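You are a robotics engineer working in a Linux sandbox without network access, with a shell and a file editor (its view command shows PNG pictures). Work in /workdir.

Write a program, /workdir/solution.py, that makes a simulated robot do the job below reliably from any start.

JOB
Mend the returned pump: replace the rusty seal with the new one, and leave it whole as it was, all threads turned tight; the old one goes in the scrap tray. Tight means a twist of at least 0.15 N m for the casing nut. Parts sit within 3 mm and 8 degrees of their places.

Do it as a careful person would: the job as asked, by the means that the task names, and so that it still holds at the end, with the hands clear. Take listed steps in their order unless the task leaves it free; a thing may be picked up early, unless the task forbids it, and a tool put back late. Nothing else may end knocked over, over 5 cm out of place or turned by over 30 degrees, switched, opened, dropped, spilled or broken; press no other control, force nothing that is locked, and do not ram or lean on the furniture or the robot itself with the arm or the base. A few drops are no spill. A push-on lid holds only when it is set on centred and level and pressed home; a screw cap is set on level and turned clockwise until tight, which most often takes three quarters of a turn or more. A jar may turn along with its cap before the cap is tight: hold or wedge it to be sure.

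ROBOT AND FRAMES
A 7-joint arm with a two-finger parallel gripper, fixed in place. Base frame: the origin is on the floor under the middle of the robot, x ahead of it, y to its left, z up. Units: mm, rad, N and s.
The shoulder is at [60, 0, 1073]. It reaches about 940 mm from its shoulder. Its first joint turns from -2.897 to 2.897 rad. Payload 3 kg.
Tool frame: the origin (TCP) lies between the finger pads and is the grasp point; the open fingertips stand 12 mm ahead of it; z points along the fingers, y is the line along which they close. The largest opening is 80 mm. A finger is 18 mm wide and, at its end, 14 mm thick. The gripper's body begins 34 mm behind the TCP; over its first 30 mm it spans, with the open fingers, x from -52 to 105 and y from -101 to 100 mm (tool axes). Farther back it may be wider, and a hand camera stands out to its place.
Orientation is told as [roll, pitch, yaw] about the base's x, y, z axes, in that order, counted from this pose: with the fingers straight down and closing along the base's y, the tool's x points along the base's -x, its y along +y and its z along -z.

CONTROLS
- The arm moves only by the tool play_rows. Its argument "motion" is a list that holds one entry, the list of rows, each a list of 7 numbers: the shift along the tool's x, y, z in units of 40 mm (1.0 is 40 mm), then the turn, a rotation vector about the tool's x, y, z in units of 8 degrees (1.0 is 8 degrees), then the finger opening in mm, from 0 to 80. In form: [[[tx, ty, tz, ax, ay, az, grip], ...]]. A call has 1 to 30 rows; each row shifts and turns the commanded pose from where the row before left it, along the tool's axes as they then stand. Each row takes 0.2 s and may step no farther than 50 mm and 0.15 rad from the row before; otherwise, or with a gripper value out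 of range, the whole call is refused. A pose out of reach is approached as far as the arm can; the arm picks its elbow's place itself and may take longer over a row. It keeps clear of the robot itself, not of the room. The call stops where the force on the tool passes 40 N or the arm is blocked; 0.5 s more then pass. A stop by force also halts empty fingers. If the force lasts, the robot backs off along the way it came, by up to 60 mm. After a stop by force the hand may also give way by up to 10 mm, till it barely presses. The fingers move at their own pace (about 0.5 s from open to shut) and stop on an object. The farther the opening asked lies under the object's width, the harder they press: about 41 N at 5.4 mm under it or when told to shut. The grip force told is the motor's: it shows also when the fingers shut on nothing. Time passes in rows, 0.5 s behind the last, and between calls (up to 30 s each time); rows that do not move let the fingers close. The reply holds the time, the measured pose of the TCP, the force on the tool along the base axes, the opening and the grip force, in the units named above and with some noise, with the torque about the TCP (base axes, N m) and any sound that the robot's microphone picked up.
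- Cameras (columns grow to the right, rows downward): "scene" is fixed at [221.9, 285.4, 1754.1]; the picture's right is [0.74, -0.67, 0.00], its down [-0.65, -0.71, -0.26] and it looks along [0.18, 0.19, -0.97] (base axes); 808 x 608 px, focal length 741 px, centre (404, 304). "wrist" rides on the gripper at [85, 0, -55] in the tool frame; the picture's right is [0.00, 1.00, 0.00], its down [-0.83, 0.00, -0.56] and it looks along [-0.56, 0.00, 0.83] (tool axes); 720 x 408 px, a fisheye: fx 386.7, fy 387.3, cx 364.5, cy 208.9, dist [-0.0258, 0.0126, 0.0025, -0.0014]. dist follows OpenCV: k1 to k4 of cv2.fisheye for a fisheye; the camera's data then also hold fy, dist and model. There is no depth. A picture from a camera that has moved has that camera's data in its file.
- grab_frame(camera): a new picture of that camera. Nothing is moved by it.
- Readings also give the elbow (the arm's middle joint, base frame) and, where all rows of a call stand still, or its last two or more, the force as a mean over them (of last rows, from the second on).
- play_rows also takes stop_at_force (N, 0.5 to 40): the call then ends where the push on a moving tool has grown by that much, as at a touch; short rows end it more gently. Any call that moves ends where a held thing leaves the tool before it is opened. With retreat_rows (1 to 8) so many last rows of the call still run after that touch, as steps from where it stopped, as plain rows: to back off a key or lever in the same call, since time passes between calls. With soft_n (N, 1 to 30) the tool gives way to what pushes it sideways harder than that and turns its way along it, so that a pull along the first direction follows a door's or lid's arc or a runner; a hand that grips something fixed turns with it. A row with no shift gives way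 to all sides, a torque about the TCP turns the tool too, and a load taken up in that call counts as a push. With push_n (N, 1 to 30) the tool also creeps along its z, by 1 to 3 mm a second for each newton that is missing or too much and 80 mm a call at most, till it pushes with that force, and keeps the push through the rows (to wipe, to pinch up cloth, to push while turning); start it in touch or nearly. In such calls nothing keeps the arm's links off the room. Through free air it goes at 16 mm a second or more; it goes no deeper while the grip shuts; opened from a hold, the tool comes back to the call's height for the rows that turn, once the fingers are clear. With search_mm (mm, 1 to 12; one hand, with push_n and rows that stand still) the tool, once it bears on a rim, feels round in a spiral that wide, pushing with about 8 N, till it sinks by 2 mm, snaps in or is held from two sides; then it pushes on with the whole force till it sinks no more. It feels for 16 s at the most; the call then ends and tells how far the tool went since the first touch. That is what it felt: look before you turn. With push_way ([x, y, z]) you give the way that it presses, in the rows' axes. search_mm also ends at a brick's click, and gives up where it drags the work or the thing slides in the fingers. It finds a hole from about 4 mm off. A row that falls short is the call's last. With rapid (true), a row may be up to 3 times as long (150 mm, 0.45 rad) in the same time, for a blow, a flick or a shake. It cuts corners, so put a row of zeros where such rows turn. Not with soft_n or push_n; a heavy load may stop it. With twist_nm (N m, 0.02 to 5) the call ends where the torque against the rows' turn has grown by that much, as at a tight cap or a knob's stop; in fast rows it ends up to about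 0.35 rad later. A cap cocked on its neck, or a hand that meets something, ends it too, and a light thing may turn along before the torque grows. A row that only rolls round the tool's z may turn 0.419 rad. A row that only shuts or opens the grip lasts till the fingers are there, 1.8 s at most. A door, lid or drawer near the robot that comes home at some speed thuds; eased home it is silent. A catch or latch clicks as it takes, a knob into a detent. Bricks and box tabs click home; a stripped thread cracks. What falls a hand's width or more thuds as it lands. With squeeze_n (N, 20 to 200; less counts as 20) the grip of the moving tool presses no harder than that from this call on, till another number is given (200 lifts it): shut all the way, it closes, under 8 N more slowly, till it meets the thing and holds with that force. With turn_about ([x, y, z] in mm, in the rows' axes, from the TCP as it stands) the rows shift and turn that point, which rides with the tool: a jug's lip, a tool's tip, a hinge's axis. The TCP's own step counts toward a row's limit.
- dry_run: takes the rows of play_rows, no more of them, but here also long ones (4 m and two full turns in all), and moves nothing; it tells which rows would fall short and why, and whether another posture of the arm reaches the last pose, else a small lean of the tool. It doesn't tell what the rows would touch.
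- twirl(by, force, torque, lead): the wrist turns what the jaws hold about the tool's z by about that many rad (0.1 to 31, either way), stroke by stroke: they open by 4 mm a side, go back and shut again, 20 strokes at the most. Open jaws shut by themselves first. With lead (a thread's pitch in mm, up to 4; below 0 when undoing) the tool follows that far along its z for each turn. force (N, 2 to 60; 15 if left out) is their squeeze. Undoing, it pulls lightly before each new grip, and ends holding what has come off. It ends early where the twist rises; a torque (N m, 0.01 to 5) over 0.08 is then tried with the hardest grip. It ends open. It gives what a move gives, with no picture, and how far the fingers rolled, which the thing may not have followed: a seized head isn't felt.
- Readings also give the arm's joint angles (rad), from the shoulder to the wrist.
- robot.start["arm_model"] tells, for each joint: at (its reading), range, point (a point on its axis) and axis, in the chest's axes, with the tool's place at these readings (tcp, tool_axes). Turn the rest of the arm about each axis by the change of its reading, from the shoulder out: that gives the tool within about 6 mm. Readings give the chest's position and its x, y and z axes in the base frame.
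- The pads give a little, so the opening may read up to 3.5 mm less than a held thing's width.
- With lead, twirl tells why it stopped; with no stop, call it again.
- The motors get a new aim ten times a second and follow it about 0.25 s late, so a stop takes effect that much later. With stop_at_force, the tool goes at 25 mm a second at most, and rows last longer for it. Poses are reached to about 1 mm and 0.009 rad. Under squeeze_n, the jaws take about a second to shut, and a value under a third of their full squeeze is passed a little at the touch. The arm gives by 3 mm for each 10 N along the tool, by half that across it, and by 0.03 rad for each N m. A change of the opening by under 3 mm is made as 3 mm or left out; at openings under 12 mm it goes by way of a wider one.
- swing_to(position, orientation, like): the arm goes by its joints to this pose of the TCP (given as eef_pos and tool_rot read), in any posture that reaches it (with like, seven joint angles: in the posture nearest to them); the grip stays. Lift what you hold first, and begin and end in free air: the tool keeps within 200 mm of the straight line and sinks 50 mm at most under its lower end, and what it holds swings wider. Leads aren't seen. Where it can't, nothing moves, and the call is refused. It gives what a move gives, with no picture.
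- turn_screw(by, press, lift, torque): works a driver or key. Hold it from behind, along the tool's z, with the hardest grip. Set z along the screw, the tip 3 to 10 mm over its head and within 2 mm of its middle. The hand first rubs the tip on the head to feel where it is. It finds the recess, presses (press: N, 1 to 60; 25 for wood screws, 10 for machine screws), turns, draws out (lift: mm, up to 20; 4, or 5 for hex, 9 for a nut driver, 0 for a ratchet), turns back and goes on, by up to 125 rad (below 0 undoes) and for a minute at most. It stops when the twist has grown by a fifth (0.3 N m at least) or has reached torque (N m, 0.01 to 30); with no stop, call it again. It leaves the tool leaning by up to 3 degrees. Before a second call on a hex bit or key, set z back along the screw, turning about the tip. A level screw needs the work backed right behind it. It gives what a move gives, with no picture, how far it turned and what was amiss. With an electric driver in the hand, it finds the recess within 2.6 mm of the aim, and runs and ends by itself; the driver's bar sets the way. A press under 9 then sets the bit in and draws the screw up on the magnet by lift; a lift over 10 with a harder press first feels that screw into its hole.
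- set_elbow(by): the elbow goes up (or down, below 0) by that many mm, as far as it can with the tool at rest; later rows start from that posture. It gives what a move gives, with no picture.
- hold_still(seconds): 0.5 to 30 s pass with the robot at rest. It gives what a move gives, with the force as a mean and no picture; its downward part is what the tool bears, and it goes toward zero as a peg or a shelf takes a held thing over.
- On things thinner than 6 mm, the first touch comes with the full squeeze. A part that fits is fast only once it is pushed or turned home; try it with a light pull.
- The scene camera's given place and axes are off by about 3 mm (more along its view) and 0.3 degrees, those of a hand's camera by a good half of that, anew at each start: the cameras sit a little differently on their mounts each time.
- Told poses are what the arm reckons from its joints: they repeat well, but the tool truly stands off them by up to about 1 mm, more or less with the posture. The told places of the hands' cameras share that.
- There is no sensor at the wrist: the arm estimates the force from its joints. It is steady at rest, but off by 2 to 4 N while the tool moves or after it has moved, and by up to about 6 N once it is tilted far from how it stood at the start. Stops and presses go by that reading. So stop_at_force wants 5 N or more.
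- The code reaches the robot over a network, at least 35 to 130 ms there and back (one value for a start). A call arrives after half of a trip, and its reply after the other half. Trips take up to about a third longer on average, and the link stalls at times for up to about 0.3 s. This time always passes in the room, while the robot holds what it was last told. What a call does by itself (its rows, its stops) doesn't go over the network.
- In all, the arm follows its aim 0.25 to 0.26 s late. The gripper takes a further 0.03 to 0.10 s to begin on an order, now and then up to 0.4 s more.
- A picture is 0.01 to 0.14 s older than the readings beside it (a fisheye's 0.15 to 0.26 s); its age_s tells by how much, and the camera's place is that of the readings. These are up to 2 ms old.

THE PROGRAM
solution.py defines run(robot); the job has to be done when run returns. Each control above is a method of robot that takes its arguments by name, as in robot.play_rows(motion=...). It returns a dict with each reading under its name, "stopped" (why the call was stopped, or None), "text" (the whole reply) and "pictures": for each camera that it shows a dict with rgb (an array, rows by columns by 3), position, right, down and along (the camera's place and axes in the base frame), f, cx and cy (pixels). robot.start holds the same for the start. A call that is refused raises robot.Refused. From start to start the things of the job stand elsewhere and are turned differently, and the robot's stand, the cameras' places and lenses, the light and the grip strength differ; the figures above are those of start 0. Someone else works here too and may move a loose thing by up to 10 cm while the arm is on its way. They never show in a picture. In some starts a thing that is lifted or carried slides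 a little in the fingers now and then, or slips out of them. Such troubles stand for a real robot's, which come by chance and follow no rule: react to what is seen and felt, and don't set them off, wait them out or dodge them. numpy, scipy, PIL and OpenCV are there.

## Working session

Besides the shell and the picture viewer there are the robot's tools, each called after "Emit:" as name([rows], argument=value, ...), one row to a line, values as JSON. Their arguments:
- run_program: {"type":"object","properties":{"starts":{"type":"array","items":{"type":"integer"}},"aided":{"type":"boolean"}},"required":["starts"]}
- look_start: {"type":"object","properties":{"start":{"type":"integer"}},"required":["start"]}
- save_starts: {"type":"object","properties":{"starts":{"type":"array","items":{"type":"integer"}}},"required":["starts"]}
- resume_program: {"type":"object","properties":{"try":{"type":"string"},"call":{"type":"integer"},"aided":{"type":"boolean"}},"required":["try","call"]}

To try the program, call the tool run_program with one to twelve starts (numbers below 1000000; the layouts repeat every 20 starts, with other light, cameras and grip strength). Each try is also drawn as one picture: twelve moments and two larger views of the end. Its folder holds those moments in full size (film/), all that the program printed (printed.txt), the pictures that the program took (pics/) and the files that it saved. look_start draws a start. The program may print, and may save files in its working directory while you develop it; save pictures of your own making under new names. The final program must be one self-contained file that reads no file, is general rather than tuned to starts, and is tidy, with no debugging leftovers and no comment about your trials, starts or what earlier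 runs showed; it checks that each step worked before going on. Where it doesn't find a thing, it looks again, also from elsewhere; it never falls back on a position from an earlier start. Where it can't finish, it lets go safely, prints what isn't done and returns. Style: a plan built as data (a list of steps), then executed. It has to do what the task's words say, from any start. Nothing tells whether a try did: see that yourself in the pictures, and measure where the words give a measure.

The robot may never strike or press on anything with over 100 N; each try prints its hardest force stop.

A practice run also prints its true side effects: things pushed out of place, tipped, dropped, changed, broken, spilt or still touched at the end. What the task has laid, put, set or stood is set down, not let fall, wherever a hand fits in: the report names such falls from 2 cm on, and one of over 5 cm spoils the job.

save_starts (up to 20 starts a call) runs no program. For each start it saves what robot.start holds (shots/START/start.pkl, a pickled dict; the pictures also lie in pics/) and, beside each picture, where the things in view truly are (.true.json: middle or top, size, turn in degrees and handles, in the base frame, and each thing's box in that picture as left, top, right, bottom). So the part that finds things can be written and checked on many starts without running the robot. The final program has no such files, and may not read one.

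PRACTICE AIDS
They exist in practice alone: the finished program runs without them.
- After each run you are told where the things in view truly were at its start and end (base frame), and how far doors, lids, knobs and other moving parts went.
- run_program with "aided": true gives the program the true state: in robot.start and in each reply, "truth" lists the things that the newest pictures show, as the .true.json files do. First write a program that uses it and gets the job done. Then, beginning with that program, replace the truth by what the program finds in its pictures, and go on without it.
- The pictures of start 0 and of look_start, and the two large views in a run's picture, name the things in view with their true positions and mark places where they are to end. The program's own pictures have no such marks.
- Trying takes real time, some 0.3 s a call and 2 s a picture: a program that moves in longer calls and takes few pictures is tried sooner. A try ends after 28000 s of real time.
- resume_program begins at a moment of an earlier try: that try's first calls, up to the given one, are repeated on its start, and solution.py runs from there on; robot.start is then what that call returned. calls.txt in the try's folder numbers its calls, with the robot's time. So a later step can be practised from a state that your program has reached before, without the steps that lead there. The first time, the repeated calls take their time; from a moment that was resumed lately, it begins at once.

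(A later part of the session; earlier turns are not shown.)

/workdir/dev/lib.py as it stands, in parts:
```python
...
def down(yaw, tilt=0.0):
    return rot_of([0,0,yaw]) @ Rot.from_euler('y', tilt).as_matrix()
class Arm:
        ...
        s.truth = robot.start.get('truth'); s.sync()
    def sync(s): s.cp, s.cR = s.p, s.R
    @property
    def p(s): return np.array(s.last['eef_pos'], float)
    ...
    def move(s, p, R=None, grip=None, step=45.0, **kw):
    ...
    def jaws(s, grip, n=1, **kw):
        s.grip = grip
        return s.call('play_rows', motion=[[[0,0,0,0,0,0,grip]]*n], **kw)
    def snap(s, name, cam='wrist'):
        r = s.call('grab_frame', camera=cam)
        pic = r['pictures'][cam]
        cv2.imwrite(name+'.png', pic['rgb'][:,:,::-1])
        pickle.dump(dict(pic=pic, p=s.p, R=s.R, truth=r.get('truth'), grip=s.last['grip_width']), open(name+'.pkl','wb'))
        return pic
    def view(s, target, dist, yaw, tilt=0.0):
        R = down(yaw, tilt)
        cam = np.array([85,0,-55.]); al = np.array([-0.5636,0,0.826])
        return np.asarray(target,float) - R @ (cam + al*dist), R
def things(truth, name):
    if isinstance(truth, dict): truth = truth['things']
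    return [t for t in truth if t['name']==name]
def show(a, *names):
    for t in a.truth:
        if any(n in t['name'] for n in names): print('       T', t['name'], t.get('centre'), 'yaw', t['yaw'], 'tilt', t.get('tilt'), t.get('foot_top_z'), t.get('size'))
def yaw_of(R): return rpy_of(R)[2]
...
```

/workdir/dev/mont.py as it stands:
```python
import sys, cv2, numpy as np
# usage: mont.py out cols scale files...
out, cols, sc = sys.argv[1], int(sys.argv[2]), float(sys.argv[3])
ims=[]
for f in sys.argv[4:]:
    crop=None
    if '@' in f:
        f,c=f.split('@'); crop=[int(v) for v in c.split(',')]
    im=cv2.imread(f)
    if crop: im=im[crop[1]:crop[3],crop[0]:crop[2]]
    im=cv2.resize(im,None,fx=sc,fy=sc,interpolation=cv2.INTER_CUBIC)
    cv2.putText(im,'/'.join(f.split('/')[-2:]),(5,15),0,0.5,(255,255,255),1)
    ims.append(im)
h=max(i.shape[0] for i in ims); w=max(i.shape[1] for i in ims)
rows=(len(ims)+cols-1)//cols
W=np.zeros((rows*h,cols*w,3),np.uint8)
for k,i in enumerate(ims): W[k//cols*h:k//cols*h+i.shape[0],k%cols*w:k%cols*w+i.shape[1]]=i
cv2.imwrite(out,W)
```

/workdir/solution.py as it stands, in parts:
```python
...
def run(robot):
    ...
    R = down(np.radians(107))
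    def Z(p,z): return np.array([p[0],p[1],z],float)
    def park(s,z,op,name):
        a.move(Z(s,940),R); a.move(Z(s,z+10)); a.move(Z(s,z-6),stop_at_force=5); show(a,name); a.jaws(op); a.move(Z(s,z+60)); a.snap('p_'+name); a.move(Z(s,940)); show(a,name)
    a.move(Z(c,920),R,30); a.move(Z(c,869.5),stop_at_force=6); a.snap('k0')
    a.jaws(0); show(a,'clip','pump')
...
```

Emit:
resume_program(try="006_start19", call=95, aided=true)

```text
start 19: the program ran to its end; ended at 323 s after 50 calls; force stops 0; side effects: none; picture: runs/008_start19/film.png
truly, at the start (base frame, mm): new seal middle [238.0, 534.0, 747.0], turned 18.0 degrees; casing cover middle [425.0, 439.0, 862.0], turned -45.0 degrees; casing nut middle [451.0, 465.0, 883.0], turned -45.0 degrees; casing nut middle [371.0, 444.0, 883.0], turned -45.0 degrees; casing nut middle [430.0, 385.0, 883.0], turned -45.0 degrees; scrap top [636.0, 368.0, 744.0], turned -45.0 degrees; returned pump middle [417.0, 431.0, 818.0], turned -45.0 degrees; scrap tray middle [636.0, 368.0, 754.0], turned -45.0 degrees; seal change leaflet middle [532.0, 711.0, 873.0], turned -29.0 degrees
truly, at the end (base frame, mm): new seal middle [238.0, 534.0, 747.0], turned 18.0 degrees; vaned impeller middle [207.0, 459.0, 745.0], turned -42.0 degrees; casing cover middle [340.0, 624.0, 772.0], turned -42.0 degrees; impeller clip middle [431.0, 261.0, 746.0], turned -43.0 degrees; casing nut middle [503.0, 262.0, 747.0], turned 37.0 degrees; casing nut middle [533.0, 228.0, 747.0], turned 33.0 degrees; casing nut middle [567.0, 198.0, 747.0], turned 27.0 degrees; rusty seal middle [418.0, 431.0, 838.0], turned -43.0 degrees; scrap top [636.0, 368.0, 744.0], turned -45.0 degrees; returned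 pump middle [418.0, 431.0, 818.0], turned -43.0 degrees; scrap tray middle [636.0, 368.0, 754.0], turned -45.0 degrees; seal change leaflet middle [532.0, 711.0, 873.0], turned -29.0 degrees
 | p: [206.4 459.5 752.6] | rot: [0.002 0.002 1.868] | force: [1.2 1.5 1.3] | mean force: [1.14 1.37 1.33] | m: [-0.04 0.19 0.0] | w: 69.8 | gf: 0.0 | q: [0.541 0.625 0.592 2.335 -0.915 0.424 0.042]
# 39 play_rows {} rows 2 0.4s []
     t: 310.1 | p: [205.8 458.5 811.5] | rot: [0.002 0.0 1.868] | force: [0.0 0.6 0.2] | m: [-0.07 0.08 -0.15] | w: 69.8 | gf: 0.0 | q: [0.4 0.475 0.77 2.405 -0.73 0.497 -0.089]
# 40 grab_frame {'camera': 'wrist'} rows  0.7s ['wrist']
     taken
# 41 play_rows {} rows 3 0.6s []
     t: 311.7 | p: [206.2 458.9 939.8] | rot: [0.002 0.002 1.868] | force: [1.4 -0.5 -0.3] | m: [-0.17 0.12 -0.14] | w: 69.8 | gf: 0.1 | q: [-0.072 0.026 1.332 2.438 -0.038 0.7 -0.578]
       T vaned impeller [207.0, 459.0, 745.0] yaw -42.0 tilt 0 [740.0, 751.0] [56.0, 56.0, 11.0]
# 42 play_rows {} rows 5 0.9s []
     t: 314.1 | p: [419.3 421.2 931.0] | rot: [0.002 0.002 1.869] | force: [0.7 -0.2 0.5] | m: [-0.03 0.02 0.07] | w: 69.8 | gf: 0.2 | q: [-0.096 0.37 0.983 2.175 -0.431 0.805 -0.707]
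# 43 grab_frame {'camera': 'wrist'} rows  0.7s ['wrist']
     taken
# 44 play_rows {} rows 9 1.1s []
     t: 317.4 | p: [442.6 454.7 943.8] | rot: [0.002 0.546 0.785] | force: [1.0 0.9 0.8] | m: [-0.06 0.03 0.0] | w: 69.8 | gf: 0.0 | q: [0.382 0.723 0.637 1.452 -0.29 1.639 0.283]
# 45 grab_frame {'camera': 'wrist'} rows  0.7s ['wrist']
     taken
# 46 play_rows {} rows 9 0.9s []
     t: 320.2 | p: [417.9 429.9 939.9] | rot: [-0.003 -0.002 1.869] | force: [1.6 0.6 -0.3] | m: [-0.19 0.34 -0.05] | w: 35.9 | gf: 0.0 | q: [-0.077 0.361 0.981 2.155 -0.415 0.819 -0.707]
# 47 play_rows {} rows 2 0.4s []
     t: 321.2 | p: [417.3 430.6 863.8] | rot: [0.0 0.0 1.868] | force: [0.9 1.0 0.4] | m: [-0.07 0.16 -0.09] | w: 35.9 | gf: 0.1 | q: [0.038 0.529 0.838 2.155 -0.613 0.712 -0.576]
# 48 play_rows {'stop_at_force': 6} rows 1 0.8s []
     t: 322.9 | p: [417.9 430.7 846.3] | rot: [0.0 0.0 1.866] | force: [0.3 0.5 1.2] | m: [-0.22 0.04 -0.02] | w: 35.9 | gf: 0.1 | q: [0.07 0.565 0.798 2.149 -0.651 0.686 -0.55] | stopped in row 1: the force on the tool changed by as much as was asked; the commanded pose now lies on the row's line as far along as the tool got
# 49 grab_frame {'camera': 'wrist'} rows  0.7s ['wrist']
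     taken
       T rusty seal [418.0, 431.0, 838.0] yaw -43.0 tilt 0 [831.0, 845.0] [25.0, 25.0, 14.0]
       T returned pump [418.0, 431.0, 818.0] yaw -43.0 tilt 0 [746.0, 891.0] [105.0, 112.0, 145.0]
# 50 grab_frame {'camera': 'scene'} rows  0.6s ['scene']
     taken
```

```bash
cd /workdir; d=runs/008_start19; python3 dev/mont.py /tmp/a.png 4 1.6 $d/{k0,k1,p_clip,i_near,i_top,i0,i1,p_vaned,s_near,s_top,s0}.png@210,100,520,408;  sed -e 's/| q: \[[^]]*\]//; s/\[105.0.*//' $d/printed.txt | cut -c1-170 | sed -n '3,36p;56,82p'
```

```text
# 2 play_rows {'stop_at_force': 6} rows 2 1.0s []
     t: 270.4 | p: [416.9 431.3 869.7] | rot: [0.006 -0.005 1.868] | force: [0.9 -1.0 1.2] | m: [0.22 0.12 0.07] | w: 29.6 | gf: 0.0 
# 3 grab_frame {'camera': 'wrist'} rows  0.9s ['wrist']
     taken
# 4 play_rows {} rows 1 1.3s []
     t: 271.5 | p: [417.0 431.4 869.8] | rot: [0.005 -0.007 1.868] | force: [0.9 -1.0 1.4] | mean force: [0.95 -0.96 1.3] | m: [0.21 0.16 0.06] | w: 17.2 | gf: 32.1 
       T impeller clip [417.0, 431.0, 862.0] yaw -43.0 tilt 0 [856.0, 868.0] [18.0, 18.0, 12.0]
       T returned pump [417.0, 431.0, 818.0] yaw -43.0 tilt 0 [746.0, 891.0] 
# 5 play_rows {} rows 1 1.5s []
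     t: 272.4 | p: [417.0 431.3 869.9] | rot: [0.005 -0.005 1.867] | force: [1.5 0.0 -4.4] | m: [0.22 0.15 0.08] | w: 17.2 | gf: 32.3 
       T impeller clip [417.0, 431.0, 862.0] yaw -43.0 tilt 0 [856.0, 868.0] [18.0, 18.0, 12.0]
       T returned pump [417.0, 431.0, 818.0] yaw -43.0 tilt 0 [746.0, 891.0] 
# 6 play_rows {} rows 1 1.4s []
     t: 273.2 | p: [416.6 431.5 875.4] | rot: [0.005 -0.005 1.867] | force: [0.5 -0.9 0.1] | m: [0.11 -0.06 0.05] | w: 17.2 | gf: 31.9  | heard: pop
       T impeller clip [417.0, 431.0, 868.0] yaw -43.0 tilt 0 [862.0, 874.0] [18.0, 18.0, 12.0]
       T returned pump [417.0, 431.0, 818.0] yaw -43.0 tilt 0 [746.0, 891.0] 
# 7 play_rows {} rows 1 0.7s []
     t: 274.0 | p: [416.7 431.6 877.1] | rot: [0.005 -0.005 1.867] | force: [0.5 -0.3 0.2] | m: [0.08 -0.15 -0.16] | w: 17.2 | gf: 32.1 
       T impeller clip [417.0, 431.0, 870.0] yaw -43.0 tilt 0 [864.0, 876.0] [18.0, 18.0, 12.0]
       T returned pump [417.0, 431.0, 818.0] yaw -43.0 tilt 0 [746.0, 891.0] 
# 8 play_rows {} rows 1 0.6s []
     t: 274.9 | p: [416.7 431.6 879.5] | rot: [0.005 -0.005 1.867] | force: [-0.1 0.0 0.0] | m: [0.07 -0.17 -0.15] | w: 17.2 | gf: 32.5 
       T impeller clip [417.0, 431.0, 872.0] yaw -43.0 tilt 0 [866.0, 878.0] [18.0, 18.0, 12.0]
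       T returned pump [417.0, 431.0, 818.0] yaw -43.0 tilt 0 [746.0, 891.0] 
# 9 play_rows {} rows 1 0.6s []
     t: 275.7 | p: [416.8 431.5 882.5] | rot: [0.005 -0.005 1.867] | force: [-0.6 -0.8 0.3] | m: [-0.05 -0.02 -0.16] | w: 17.2 | gf: 32.0 
       T impeller clip [417.0, 431.0, 875.0] yaw -43.0 tilt 0 [869.0, 881.0] [18.0, 18.0, 12.0]
       T returned pump [417.0, 431.0, 818.0] yaw -43.0 tilt 0 [746.0, 891.0] 
# 10 play_rows {} rows 1 0.7s []
     t: 276.5 | p: [416.9 431.6 884.7] | rot: [0.005 -0.005 1.867] | force: [-0.3 -0.7 -0.6] | m: [0.06 0.17 -0.14] | w: 17.2 | gf: 31.8 
       T impeller clip [418.0, 431.0, 877.0] yaw -43.0 tilt 0 [871.0, 883.0] [18.0, 18.0, 12.0]
       T returned pump [417.0, 431.0, 818.0] yaw -43.0 tilt 0 [746.0, 891.0] 
# 11 play_rows {} rows 2 0.9s []
     t: 277.6 | p: [416.5 430.7 930.9] | rot: [0.007 -0.005 1.867] | force: [1.5 -0.6 -0.2] | m: [-0.12 0.07 0.1] | w: 17.2 | gf: 32.0 
     t: 286.9 | p: [421.9 421.3 941.6] | rot: [0.002 0.001 1.869] | force: [0.2 0.0 -0.7] | m: [0.04 -0.13 0.0] | w: 30.0 | gf: 0.0 
# 21 grab_frame {'camera': 'wrist'} rows  0.7s ['wrist']
     taken
# 22 play_rows {} rows 9 0.9s []
     t: 289.5 | p: [442.9 456.1 954.6] | rot: [0.002 0.548 0.787] | force: [1.5 1.1 1.5] | m: [-0.09 0.11 -0.03] | w: 30.0 | gf: 0.1 
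# 23 grab_frame {'camera': 'wrist'} rows  0.7s ['wrist']
     taken
# 24 play_rows {} rows 9 1.0s []
     t: 292.2 | p: [419.0 431.9 939.6] | rot: [0.0 0.0 1.867] | force: [1.8 0.0 -0.1] | m: [0.01 0.3 -0.09] | w: 70.2 | gf: 0.0 
# 25 play_rows {} rows 2 0.6s []
     t: 293.4 | p: [419.0 431.8 879.5] | rot: [0.002 0.0 1.866] | force: [0.5 0.3 1.5] | m: [-0.24 0.14 0.02] | w: 70.2 | gf: 0.1 
# 26 play_rows {'stop_at_force': 6} rows 1 0.7s []
     t: 295.1 | p: [419.0 432.2 854.9] | rot: [0.0 0.0 1.866] | force: [0.4 0.0 2.0] | m: [-0.23 -0.09 -0.03] | w: 70.2 | gf: 0.1 
# 27 grab_frame {'camera': 'wrist'} rows  0.7s ['wrist']
     taken
# 28 play_rows {} rows 1 1.2s []
     t: 296.8 | p: [417.4 431.6 854.4] | rot: [0.005 0.002 1.869] | force: [-1.7 1.1 2.2] | mean force: [-1.67 0.27 2.27] | m: [-0.07 0.18 0.09] | w: 54.6 | gf: 32.0 
       T vaned impeller [418.0, 431.0, 851.0] yaw -42.0 tilt 1 [845.0, 857.0] [56.0, 56.0, 11.0]
       T returned pump [418.0, 431.0, 818.0] yaw -43.0 tilt 0 [746.0, 891.0] 
# 29 play_rows {} rows 1 0.8s []
     t: 297.6 | p: [417.4 431.6 854.4] | rot: [0.007 0.004 1.867] | force: [-3.1 -1.6 -1.6] | m: [-0.07 0.17 0.1] | w: 54.6 | gf: 31.7 
       T vaned impeller [418.0, 431.0, 851.0] yaw -42.0 tilt 1 [845.0, 857.0] [56.0, 56.0, 11.0]
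       T returned pump [418.0, 431.0, 818.0] yaw -43.0 tilt 0 [746.0, 891.0] 
# 30 play_rows {} rows 1 0.8s []
     t: 298.5 | p: [417.4 431.3 856.0] | rot: [0.007 0.004 1.867] | force: [-3.8 -1.7 -3.6] | m: [-0.02 0.03 -0.1] | w: 54.6 | gf: 31.7 
       T vaned impeller [418.0, 431.0, 852.0] yaw -42.0 tilt 1 [846.0, 858.0] [56.0, 56.0, 11.0]
       T returned pump [418.0, 431.0, 818.0] yaw -43.0 tilt 0 [746.0, 891.0] 
```

View /tmp/a.png

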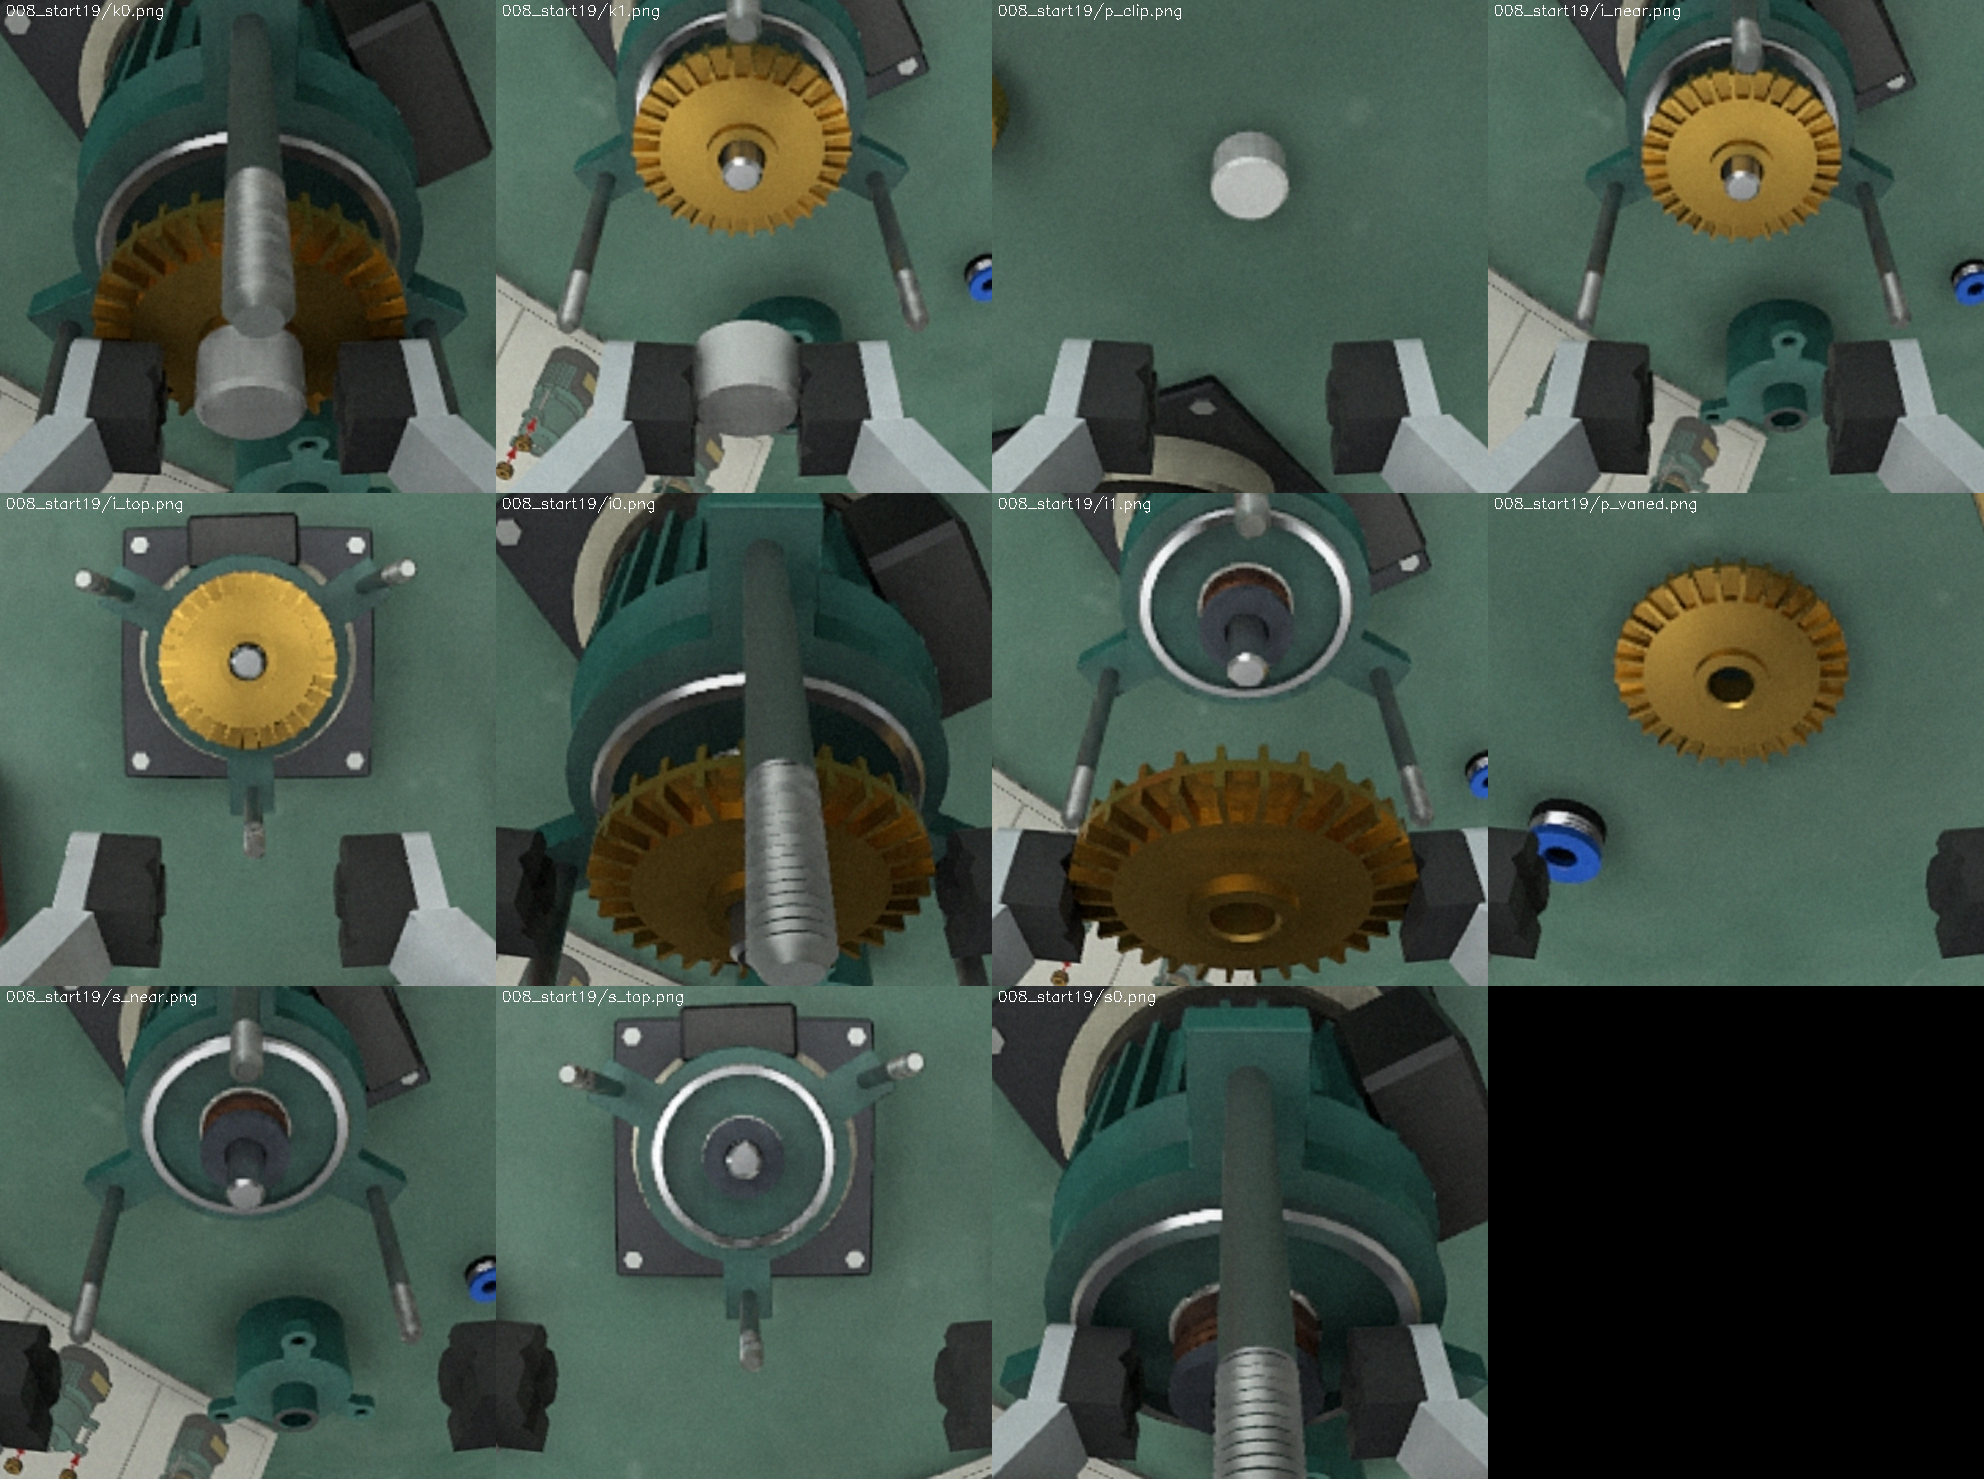

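```bash
cd /workdir; python3 - <<'EOF'
s=open('dev/lib.py').read()
s=s.replace("def sync(s): s.cp, s.cR = s.p, s.R","""def sync(s): s.cp, s.cR = s.p, s.R; s.var=1.0
    def fuse(s):
        k=s.var/(s.var+1.0); s.var=s.var*(1-k)+0.05
        s.cp=s.cp+k*(s.p-s.cp); s.cR=s.cR@Rot.from_rotvec(k*Rot.from_matrix(s.cR.T@s.R).as_rotvec()).as_matrix()
    def fly(s,p,R=None,grip=None,n=1):
        R=down(yaw_of(s.cR)) if R is None else R
        for i in range(n):
            s.move(p,R,grip); s.fuse()
            if np.linalg.norm(s.p-p)<0.5: break""")
s+='''
def Z(p,z): return np.array([p[0],p[1],z],float)
def cen(a,name,i=0): return np.array(things(a.truth,name)[i]['centre'],float)
'''
open('dev/lib.py','w').write(s)
EOF
cat > dev/e8.py <<'EOF'
def run(robot):
    a = Arm(robot); a.grip=36
    c = np.array([417.4,431.2,0])
    R = down(np.radians(107))
    a.fly(Z(c,860),R); a.fly(Z(c,849.5),R,n=2)
    a.jaws(0); show(a,'rusty','pump')
    for k in range(4):
        a.move(a.cp+[0,0,2.5]); show(a,'rusty','pump')
    a.move(Z(c,930),stop_at_force=25); a.snap('s1')
    a.fly(*a.view(Z(c,850), 190, np.radians(107))); a.snap('empty')
    t=np.array([636,368,744.])
    a.fly(Z(t,930),R); a.fly(Z(t,775),R); a.move(Z(t,755),stop_at_force=5); show(a,'rusty'); a.jaws(36); a.fly(Z(t,830),R); a.snap('tray'); a.fly(Z(t,940),R); show(a,'rusty')
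    def pick(s,z,op,name,R=R):
        a.fly(Z(s,940),R,op); a.fly(Z(s,z+60),R); a.snap('g_'+name); a.fly(Z(s,z+15),R); a.fly(Z(s,z),R,n=2); a.jaws(0); show(a,name); a.fly(Z(s,940),R); a.snap('h_'+name); show(a,name)
    def press(z,name,F):
        for k in range(12):
            r=a.move(a.cp-[0,0,1.5]); show(a,name,'pump')
            if r['force'][2]>F: break
    pick(cen(a,'new seal'),758.5,40,'new')
    a.fly(Z(c,940),R); a.fly(Z(c,890),R,n=3); a.snap('n0'); show(a,'new')
    a.move(Z(c,849),stop_at_force=6); show(a,'new','pump'); a.snap('n1')
    a.move(Z(c,843),stop_at_force=15); show(a,'new','pump')
    a.jaws(36); a.fly(Z(c,940),R); show(a,'new','pump'); a.snap('n2')
    pick(cen(a,'vaned impeller'),754,70,'vaned')
    a.fly(Z(c,940),R); a.fly(Z(c,885),R,n=3); show(a,'vaned')
    a.move(Z(c,855),stop_at_force=6); show(a,'vaned','pump')
    a.jaws(68); a.fly(Z(c,940),R); show(a,'vaned','pump'); a.snap('v2')
    pick(cen(a,'impeller clip'),754,30,'clip')
    a.fly(Z(c,940),R); a.fly(Z(c,887),R,n=3); show(a,'clip')
    a.move(Z(c,865),stop_at_force=6); show(a,'clip','pump')
    press(0,'clip',22)
    a.jaws(30); a.fly(Z(c,940),R); show(a,'clip','pump'); a.snap('k2')
    R=down(np.radians(45))
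    pick(np.array([332,615.3]),801,45,'cover',R)
    a.fly(Z(c,1000),R) if False else None
EOF
sed -i 's/    pick(np.array(\[332,615.3\]),801,45,.cover.,R)/    s=np.array([332,615.3]); a.fly(Z(s,940),R,45); a.fly(Z(s,860),R); a.snap("g_cover"); a.fly(Z(s,801),R,n=2); a.jaws(0); a.fly(Z(s,1000),R); a.snap("h_cover"); show(a,"cover"); a.fly(Z(c,1000),R); a.fly(Z(c,960),R,n=3); a.snap("c3"); a.fly(Z(c,922),R,n=3); a.snap("c4"); show(a,"cover","pump")/; s/    a.fly(Z(c,1000),R) if False else None/    a.move(Z(c,885),stop_at_force=10); show(a,"cover","pump"); a.jaws(45); a.fly(Z(c,960),R); a.snap("c5"); show(a,"cover","pump")/' dev/e8.py
cat dev/lib.py dev/e8.py > solution.py
```

```text
(no output)
```

Emit:
resume_program(try="008_start19", call=145, aided=true)

```text
start 19: the program ran to its end; ended at 424 s after 99 calls; force stops 0; side effects: none; picture: runs/009_start19/film.png
truly, at the start (base frame, mm): new seal middle [238.0, 534.0, 747.0], turned 18.0 degrees; casing cover middle [425.0, 439.0, 862.0], turned -45.0 degrees; casing nut middle [451.0, 465.0, 883.0], turned -45.0 degrees; casing nut middle [371.0, 444.0, 883.0], turned -45.0 degrees; casing nut middle [430.0, 385.0, 883.0], turned -45.0 degrees; scrap top [636.0, 368.0, 744.0], turned -45.0 degrees; returned pump middle [417.0, 431.0, 818.0], turned -45.0 degrees; scrap tray middle [636.0, 368.0, 754.0], turned -45.0 degrees; seal change leaflet middle [532.0, 711.0, 873.0], turned -29.0 degrees
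truly, at the end (base frame, mm): casing cover middle [427.0, 440.0, 876.0], turned -43.0 degrees; casing nut middle [503.0, 262.0, 747.0], turned 37.0 degrees; casing nut middle [533.0, 228.0, 747.0], turned 33.0 degrees; casing nut middle [567.0, 198.0, 747.0], turned 27.0 degrees; rusty seal middle [636.0, 367.0, 751.0], turned -42.0 degrees; scrap top [636.0, 368.0, 744.0], turned -45.0 degrees; returned pump middle [418.0, 431.0, 818.0], turned -43.0 degrees; scrap tray middle [636.0, 368.0, 754.0], turned -45.0 degrees; seal change leaflet middle [532.0, 711.0, 873.0], turned -29.0 degrees
 90 play_rows {} rows 1 0.7s []
     t: 417.4 | p: [417.5 430.3 959.7] | rot: [0.005 0.0 0.787] | force: [1.1 -0.6 -2.7] | m: [0.04 0.04 0.14] | w: 25.7 | gf: 32.2 | q: [0.126 0.237 0.77 2.15 -0.218 0.829 0.241]
# 91 play_rows {} rows 1 0.6s []
     t: 418.3 | p: [417.5 430.3 959.7] | rot: [0.005 0.0 0.787] | force: [1.1 -0.6 -2.7] | m: [0.05 0.05 0.14] | w: 25.7 | gf: 31.6 | q: [0.126 0.237 0.77 2.15 -0.218 0.829 0.241]
# 92 grab_frame {'camera': 'wrist'} rows  0.8s ['wrist']
     taken
# 93 play_rows {} rows 1 0.7s []
     t: 419.3 | p: [417.2 431.7 922.5] | rot: [-0.002 -0.003 0.787] | force: [1.0 0.4 -2.1] | m: [-0.04 0.05 -0.08] | w: 25.7 | gf: 32.2 | q: [0.168 0.316 0.724 2.166 -0.307 0.756 0.305]
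# 94 play_rows {} rows 1 0.6s []
     t: 420.1 | p: [417.5 431.3 922.0] | rot: [-0.002 0.0 0.785] | force: [0.8 0.5 -2.1] | m: [-0.05 0.01 0.0] | w: 25.7 | gf: 32.1 | q: [0.168 0.318 0.723 2.166 -0.309 0.757 0.305]
# 95 grab_frame {'camera': 'wrist'} rows  0.8s ['wrist']
     taken
       T casing cover [425.0, 440.0, 892.0] yaw -42.0 tilt 0 [860.0, 924.0] [101.0, 91.0, 64.0]
       T returned pump [418.0, 431.0, 818.0] yaw -43.0 tilt 0 [746.0, 891.0] [105.0, 112.0, 145.0]
# 96 play_rows {'stop_at_force': 10} rows 1 2.4s []
     t: 422.1 | p: [418.1 431.1 905.3] | rot: [-0.002 -0.002 0.785] | force: [0.0 0.3 -1.5] | m: [0.03 -0.16 0.02] | w: 25.7 | gf: 31.9 | q: [0.157 0.361 0.728 2.168 -0.363 0.73 0.342] | stopped in row 1: the force on the tool changed by as much as was asked; the commanded pose now lies on the row's line as far along as the tool got
       T casing cover [426.0, 439.0, 875.0] yaw -43.0 tilt 1 [843.0, 908.0] [101.0, 91.0, 64.0]
       T returned pump [418.0, 431.0, 818.0] yaw -43.0 tilt 0 [746.0, 891.0] [105.0, 112.0, 145.0]
# 97 play_rows {} rows 1 0.7s []
     t: 423.1 | p: [418.1 431.1 905.4] | rot: [-0.002 -0.002 0.785] | force: [0.2 0.2 0.3] | mean force: [0.15 0.24 -0.17] | m: [0.17 -0.03 0.03] | w: 44.9 | gf: 0.1 | q: [0.157 0.361 0.728 2.168 -0.363 0.73 0.342]
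# 98 play_rows {} rows 2 0.4s []
     t: 424.1 | p: [416.8 431.1 960.1] | rot: [0.0 -0.002 0.785] | force: [0.3 0.2 0.9] | m: [-0.03 0.27 -0.26] | w: 44.9 | gf: 0.2 | q: [0.106 0.244 0.792 2.149 -0.236 0.833 0.258]
# 99 grab_frame {'camera': 'wrist'} rows  0.7s ['wrist']
     taken
       T casing cover [427.0, 440.0, 876.0] yaw -43.0 tilt 14 [831.0, 921.0] [101.0, 91.0, 64.0]
       T returned pump [418.0, 431.0, 818.0] yaw -43.0 tilt 0 [746.0, 891.0] [105.0, 112.0, 145.0]
```

```bash
cd /workdir; d=runs/009_start19; cat > dev/lg.sh <<'EOF'
#!/bin/bash
# compact log: lg.sh file
python3 - "$1" <<'PY'
import sys,re
t=open(sys.argv[1]).read()
t=re.sub(r' \| q: \[[^]]*\]','',t); t=re.sub(r'\n     t:',' t:',t); t=re.sub(r'#.*grab_frame.*\n.*taken\n','',t)
t=re.sub(r'stopped in row (\d+): the force on the tool changed[^|\n]*',r'TOUCH\1',t); t=re.sub(r'play_rows (\{\} )?','',t)
t=re.sub(r'\] \[[\d., ]*\]\n',']\n',t); t=t.replace('.0,',',').replace('.0]',']').replace('stop_at_force','saf').replace('force','F').replace("'",'').replace(' | ',' ')
print(t)
PY
EOF
chmod +x dev/lg.sh; dev/lg.sh $d/printed.txt | grep -v 'T returned pump \[41[78], 431, 818\] yaw -43.0 tilt 0' | sed 's/rot: \[[^]]*\]//; s/m: \[[^]]*\]//' | grep -B1 -e ' T ' | grep -v '^--' | cut -c1-150;  python3 dev/mont.py /tmp/a.png 4 1.6 $d/{s1,empty,g_new,h_new,n0,n2,k2,g_cover,h_cover,c3,c4,c5}.png@210,100,520,408
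```

```text
# 4 rows 1 0.8s [] t: 326.7 p: [417.3 431.2 849.4]  F: [0.3 -0.4 0.9] mean F: [0.76 -0.33 1.06]  w: 23.8 gf: 32.2
       T rusty seal [418, 431, 838] yaw -43.0 tilt 0 [831, 845]
# 5 rows 1 0.8s [] t: 327.5 p: [417.3 431.2 849.4]  F: [1.9 0.9 -4.9]  w: 23.8 gf: 31.8
       T rusty seal [418, 431, 838] yaw -43.0 tilt 0 [831, 845]
# 6 rows 1 0.8s [] t: 328.3 p: [417.1 431.1 850.9]  F: [1.7 0.6 -10.5]  w: 23.8 gf: 32.5
       T rusty seal [418, 430, 839] yaw -43.0 tilt 0 [832, 847]
# 7 rows 1 0.8s [] t: 329.1 p: [417.2 431.0 853.8]  F: [1.4 0.4 -11]  w: 23.8 gf: 32.5
       T rusty seal [418, 430, 842] yaw -43.0 tilt 0 [835, 849]
# 8 rows 1 0.8s [] t: 330.0 p: [417.2 431.0 855.7]  F: [-0.5 -0.5 -11]  w: 23.8 gf: 32.1
       T rusty seal [418, 430, 844] yaw -43.0 tilt 0 [837, 851]
# 15 {saf: 5} rows 1 1.2s [] t: 340.7 p: [635.1 367.5 764.8]  F: [0.4 -0.7 0.4]  w: 23.4 gf: 32.2 TOUCH1
       T rusty seal [636, 366, 751] yaw -42.0 tilt 0 [744, 758]
# 19 rows 3 0.6s [] t: 344.6 p: [636.1 368.4 940.2]  F: [1.3 -0.4 1]  w: 36.7 gf: 0.0
       T rusty seal [636, 367, 751] yaw -42.0 tilt 0 [744, 758]
# 26 rows 1 1.1s [] t: 354.3 p: [236.9 534.5 759.2]  F: [1.8 0.8 0] mean F: [1.63 0.18 -0.2]  w: 24.2 gf: 31.9
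       T new seal [237, 535, 747] yaw 18.0 tilt 0 [740, 754]
# 27 rows 5 1.3s [] t: 355.9 p: [237.2 533.6 940.4]  F: [2.0 -0.4 0.9]  w: 24.2 gf: 32.4
       T new seal [237, 534, 928] yaw 18.0 tilt 0 [921, 935]
# 32 rows 1 0.6s [] t: 360.6 p: [417.0 431.4 890.3]  F: [1.7 0.3 1.4]  w: 24.2 gf: 32.3
       T new seal [417, 432, 878] yaw 18.0 tilt 0 [871, 885]
# 34 {saf: 6} rows 1 1.1s [] t: 362.1 p: [417.3 430.8 880.7]  F: [1.3 0.4 2.1]  w: 24.2 gf: 31.7 TOUCH1
       T new seal [418, 431, 869] yaw 18.0 tilt 1 [862, 876]
# 36 {saf: 15} rows 1 1.3s [] t: 363.4 p: [417.1 431.5 879.7]  F: [1.0 1.6 -0.5]  w: 24.2 gf: 31.9 TOUCH1
       T new seal [418, 431, 868] yaw 17.0 tilt 10 [859, 877]
# 38 rows 2 0.5s [] t: 365.4 p: [417.5 430.5 940.5]  F: [0.0 0.6 -0.6]  w: 36.3 gf: 0.1
       T new seal [418, 431, 868] yaw 17.0 tilt 10 [859, 877]
# 46 rows 1 1.0s [] t: 372.9 p: [207.0 460.0 754.5]  F: [1.8 0.7 2.5] mean F: [1.64 0.56 2.62]  w: 54.2 gf: 31.8
       T vaned impeller [207, 460, 746] yaw -42.0 tilt 0 [740, 751]
# 47 rows 5 1.5s [] t: 374.6 p: [207.5 459.1 940.4]  F: [2.0 1.2 -2]  w: 54.2 gf: 31.6
       T vaned impeller [208, 460, 932] yaw -42.0 tilt 0 [926, 938]
# 52 rows 1 2.1s [] t: 379.1 p: [416.8 431.1 886.2]  F: [0.9 0.0 5.5]  w: 54.2 gf: 31.7
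       T vaned impeller [417, 431, 877] yaw -42.0 tilt 0 [872, 883]
# 53 {saf: 6} rows 1 1.7s [] t: 380.2 p: [416.7 431.3 885.1]  F: [2.2 1.1 -0.9]  w: 54.2 gf: 32.0 TOUCH1
       T vaned impeller [417, 432, 876] yaw -42.0 tilt 0 [871, 882]
# 55 rows 2 0.4s [] t: 382.2 p: [418.3 431.9 940.4]  F: [1.6 -0.2 -0.1]  w: 68.2 gf: 0.1
       T vaned impeller [418, 432, 875] yaw -42.0 tilt 0 [869, 881]
# 63 rows 1 0.7s [] t: 389.1 p: [431.4 260.8 754.4]  F: [2.6 -0.2 1.3] mean F: [2.46 -0.2 1.23]  w: 17.2 gf: 31.8
       T impeller clip [432, 261, 746] yaw -43.0 tilt 0 [740, 752]
# 64 rows 5 1.8s [] t: 390.8 p: [431.0 260.5 939.4]  F: [0.7 0.7 -0.4]  w: 17.2 gf: 31.9
       T impeller clip [431, 261, 932] yaw -43.0 tilt 0 [926, 938]
# 69 rows 1 1.9s [] t: 395.3 p: [417.8 431.4 888.9]  F: [0.8 -1.6 10.7]  w: 17.2 gf: 31.8
       T impeller clip [418, 431, 881] yaw -43.0 tilt 0 [875, 887]
# 70 {saf: 6} rows 1 2.3s [] t: 396.4 p: [417.5 431.3 887]  F: [1.1 0.3 3]  w: 17.2 gf: 32.2 TOUCH1
       T impeller clip [418, 431, 879] yaw -43.0 tilt 2 [872, 885]
# 71 rows 1 1.8s [] t: 397.2 p: [417.7 431.3 887]  F: [1.1 0.0 4.9]  w: 17.2 gf: 31.6
       T impeller clip [418, 431, 879] yaw -43.0 tilt 2 [872, 885]
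# 72 rows 1 2.1s [] t: 398.1 p: [417.7 431.3 887]  F: [0.0 -1.4 10]  w: 17.2 gf: 31.7
       T impeller clip [418, 432, 879] yaw -43.0 tilt 2 [872, 885]
# 73 rows 1 2.1s [] t: 398.9 p: [417.7 431.4 887]  F: [-0.4 -2.1 12.2]  w: 17.2 gf: 32.5
       T impeller clip [418, 432, 879] yaw -43.0 tilt 2 [872, 885]
# 74 rows 1 2.2s [] t: 399.8 p: [417.7 431.4 886.9]  F: [-1.2 -3.4 16.9]  w: 17.2 gf: 32.1
       T impeller clip [418, 432, 879] yaw -43.0 tilt 2 [872, 885]
# 75 rows 1 1.9s [] t: 400.6 p: [417.8 431.5 886.8]  F: [-1.6 -4.0 19.3]  w: 17.2 gf: 31.5
       T impeller clip [418, 432, 879] yaw -43.0 tilt 3 [872, 885]
# 76 rows 1 1.8s [] t: 401.5 p: [417.8 431.8 886.7]  F: [-2.5 -4.9 23.7]  w: 17.2 gf: 32.7
       T impeller clip [418, 432, 879] yaw -43.0 tilt 3 [872, 885]
# 78 rows 2 1.4s [] t: 404.0 p: [417.8 430.9 940.2]  F: [1.1 0.1 1]  w: 30.0 gf: 0.1
       T impeller clip [427, 436, 878] yaw -46.0 tilt 17 [869, 886]
# 86 rows 5 1.6s [] t: 412.3 p: [332.0 615.1 999.9]  F: [0.4 0.0 -4.2]  w: 25.7 gf: 31.9
       T casing cover [339, 624, 970] yaw -42.0 tilt 0 [938, 1003]
# 94 rows 1 0.6s [] t: 420.1 p: [417.5 431.3 922]  F: [0.8 0.5 -2.1]  w: 25.7 gf: 32.1
       T casing cover [425, 440, 892] yaw -42.0 tilt 0 [860, 924]
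# 96 {saf: 10} rows 1 2.4s [] t: 422.1 p: [418.1 431.1 905.3]  F: [0.0 0.3 -1.5]  w: 25.7 gf: 31.9 TOUCH1
       T casing cover [426, 439, 875] yaw -43.0 tilt 1 [843, 908]
# 98 rows 2 0.4s [] t: 424.1 p: [416.8 431.1 960.1]  F: [0.3 0.2 0.9]  w: 44.9 gf: 0.2
       T casing cover [427, 440, 876] yaw -43.0 tilt 14 [831, 921]
```

View /tmp/a.png

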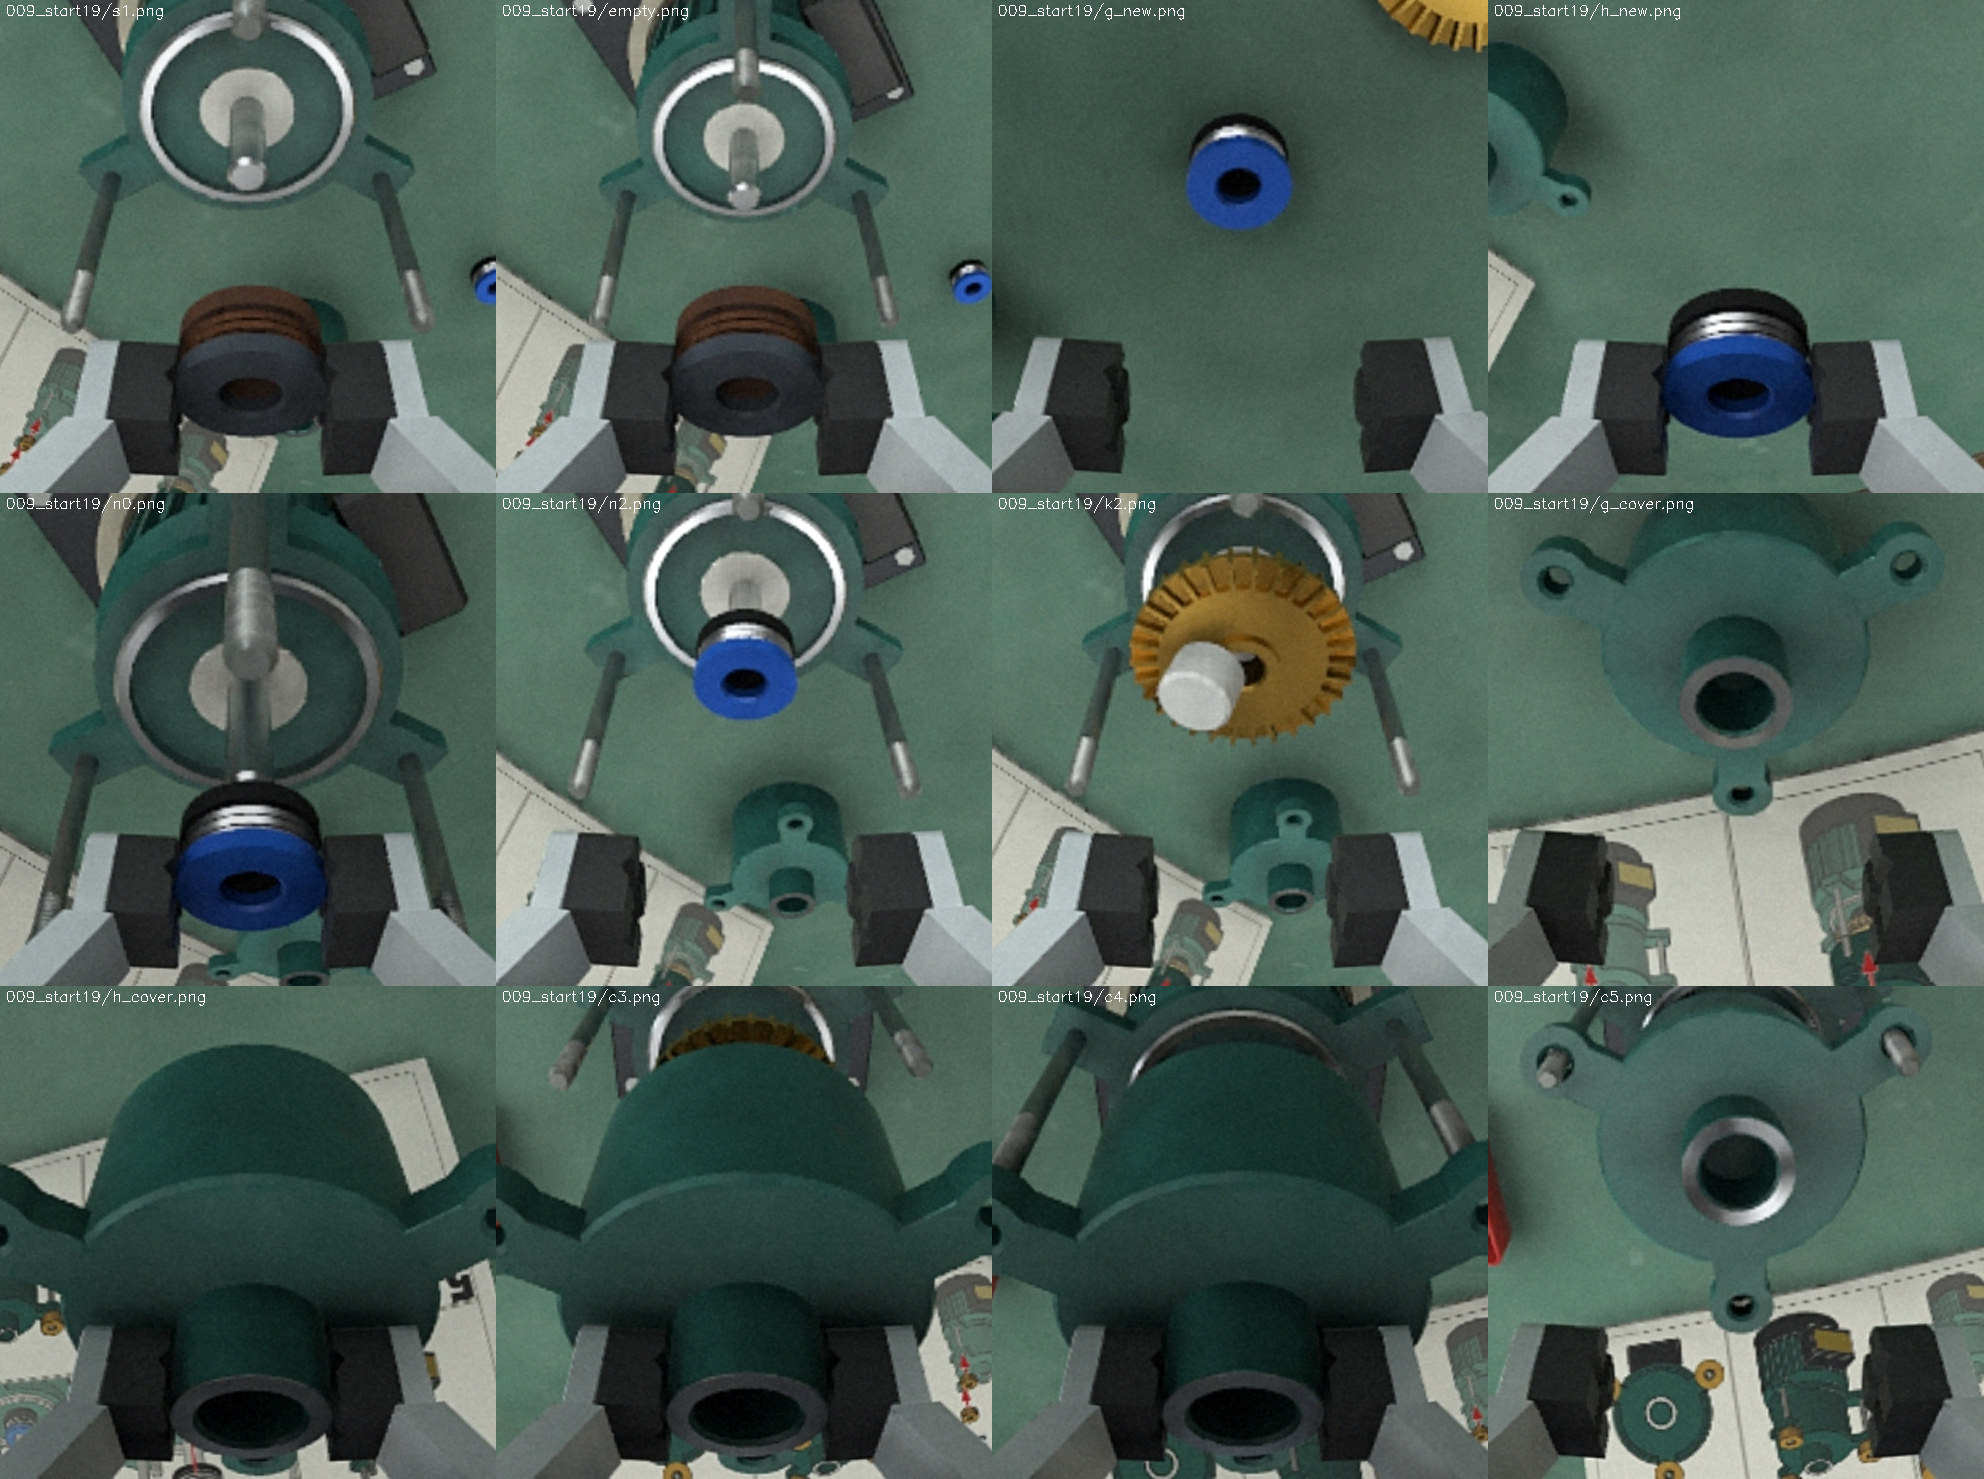

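```bash
cd /workdir; cat > dev/e9.py <<'EOF'
def run(robot):
    a = Arm(robot); a.grip=36
    c = np.array([417.5,431.2,0])
    R = down(np.radians(107))
    s=cen(a,'new seal')
    a.fly(Z(s,940),R,40); a.fly(Z(s,775),R); a.fly(Z(s,753.5),R,n=2); a.jaws(0); a.fly(Z(s,940),R); a.snap('h'); show(a,'new')
    a.fly(Z(c,940),R); a.fly(Z(c,882),R,n=3); show(a,'new')
    for dx,dy in [(0,0),(1,0),(-1,0),(0,1),(0,-1),(2,0),(-2,0),(0,2),(0,-2)]:
        p=c+[dx,dy,0]
        a.fly(Z(p,881),R,n=2); cp,cR=a.cp,a.cR
        a.move(Z(p,868),stop_at_force=5,step=2); print('TOUCH',dx,dy,a.p); show(a,'new')
        a.cp=Z(cp,a.p[2]); a.cR=cR; a.var=0.3
        a.fly(Z(p,881),R)
EOF
cat dev/lib.py dev/e9.py > solution.py
```

```text
(no output)
```

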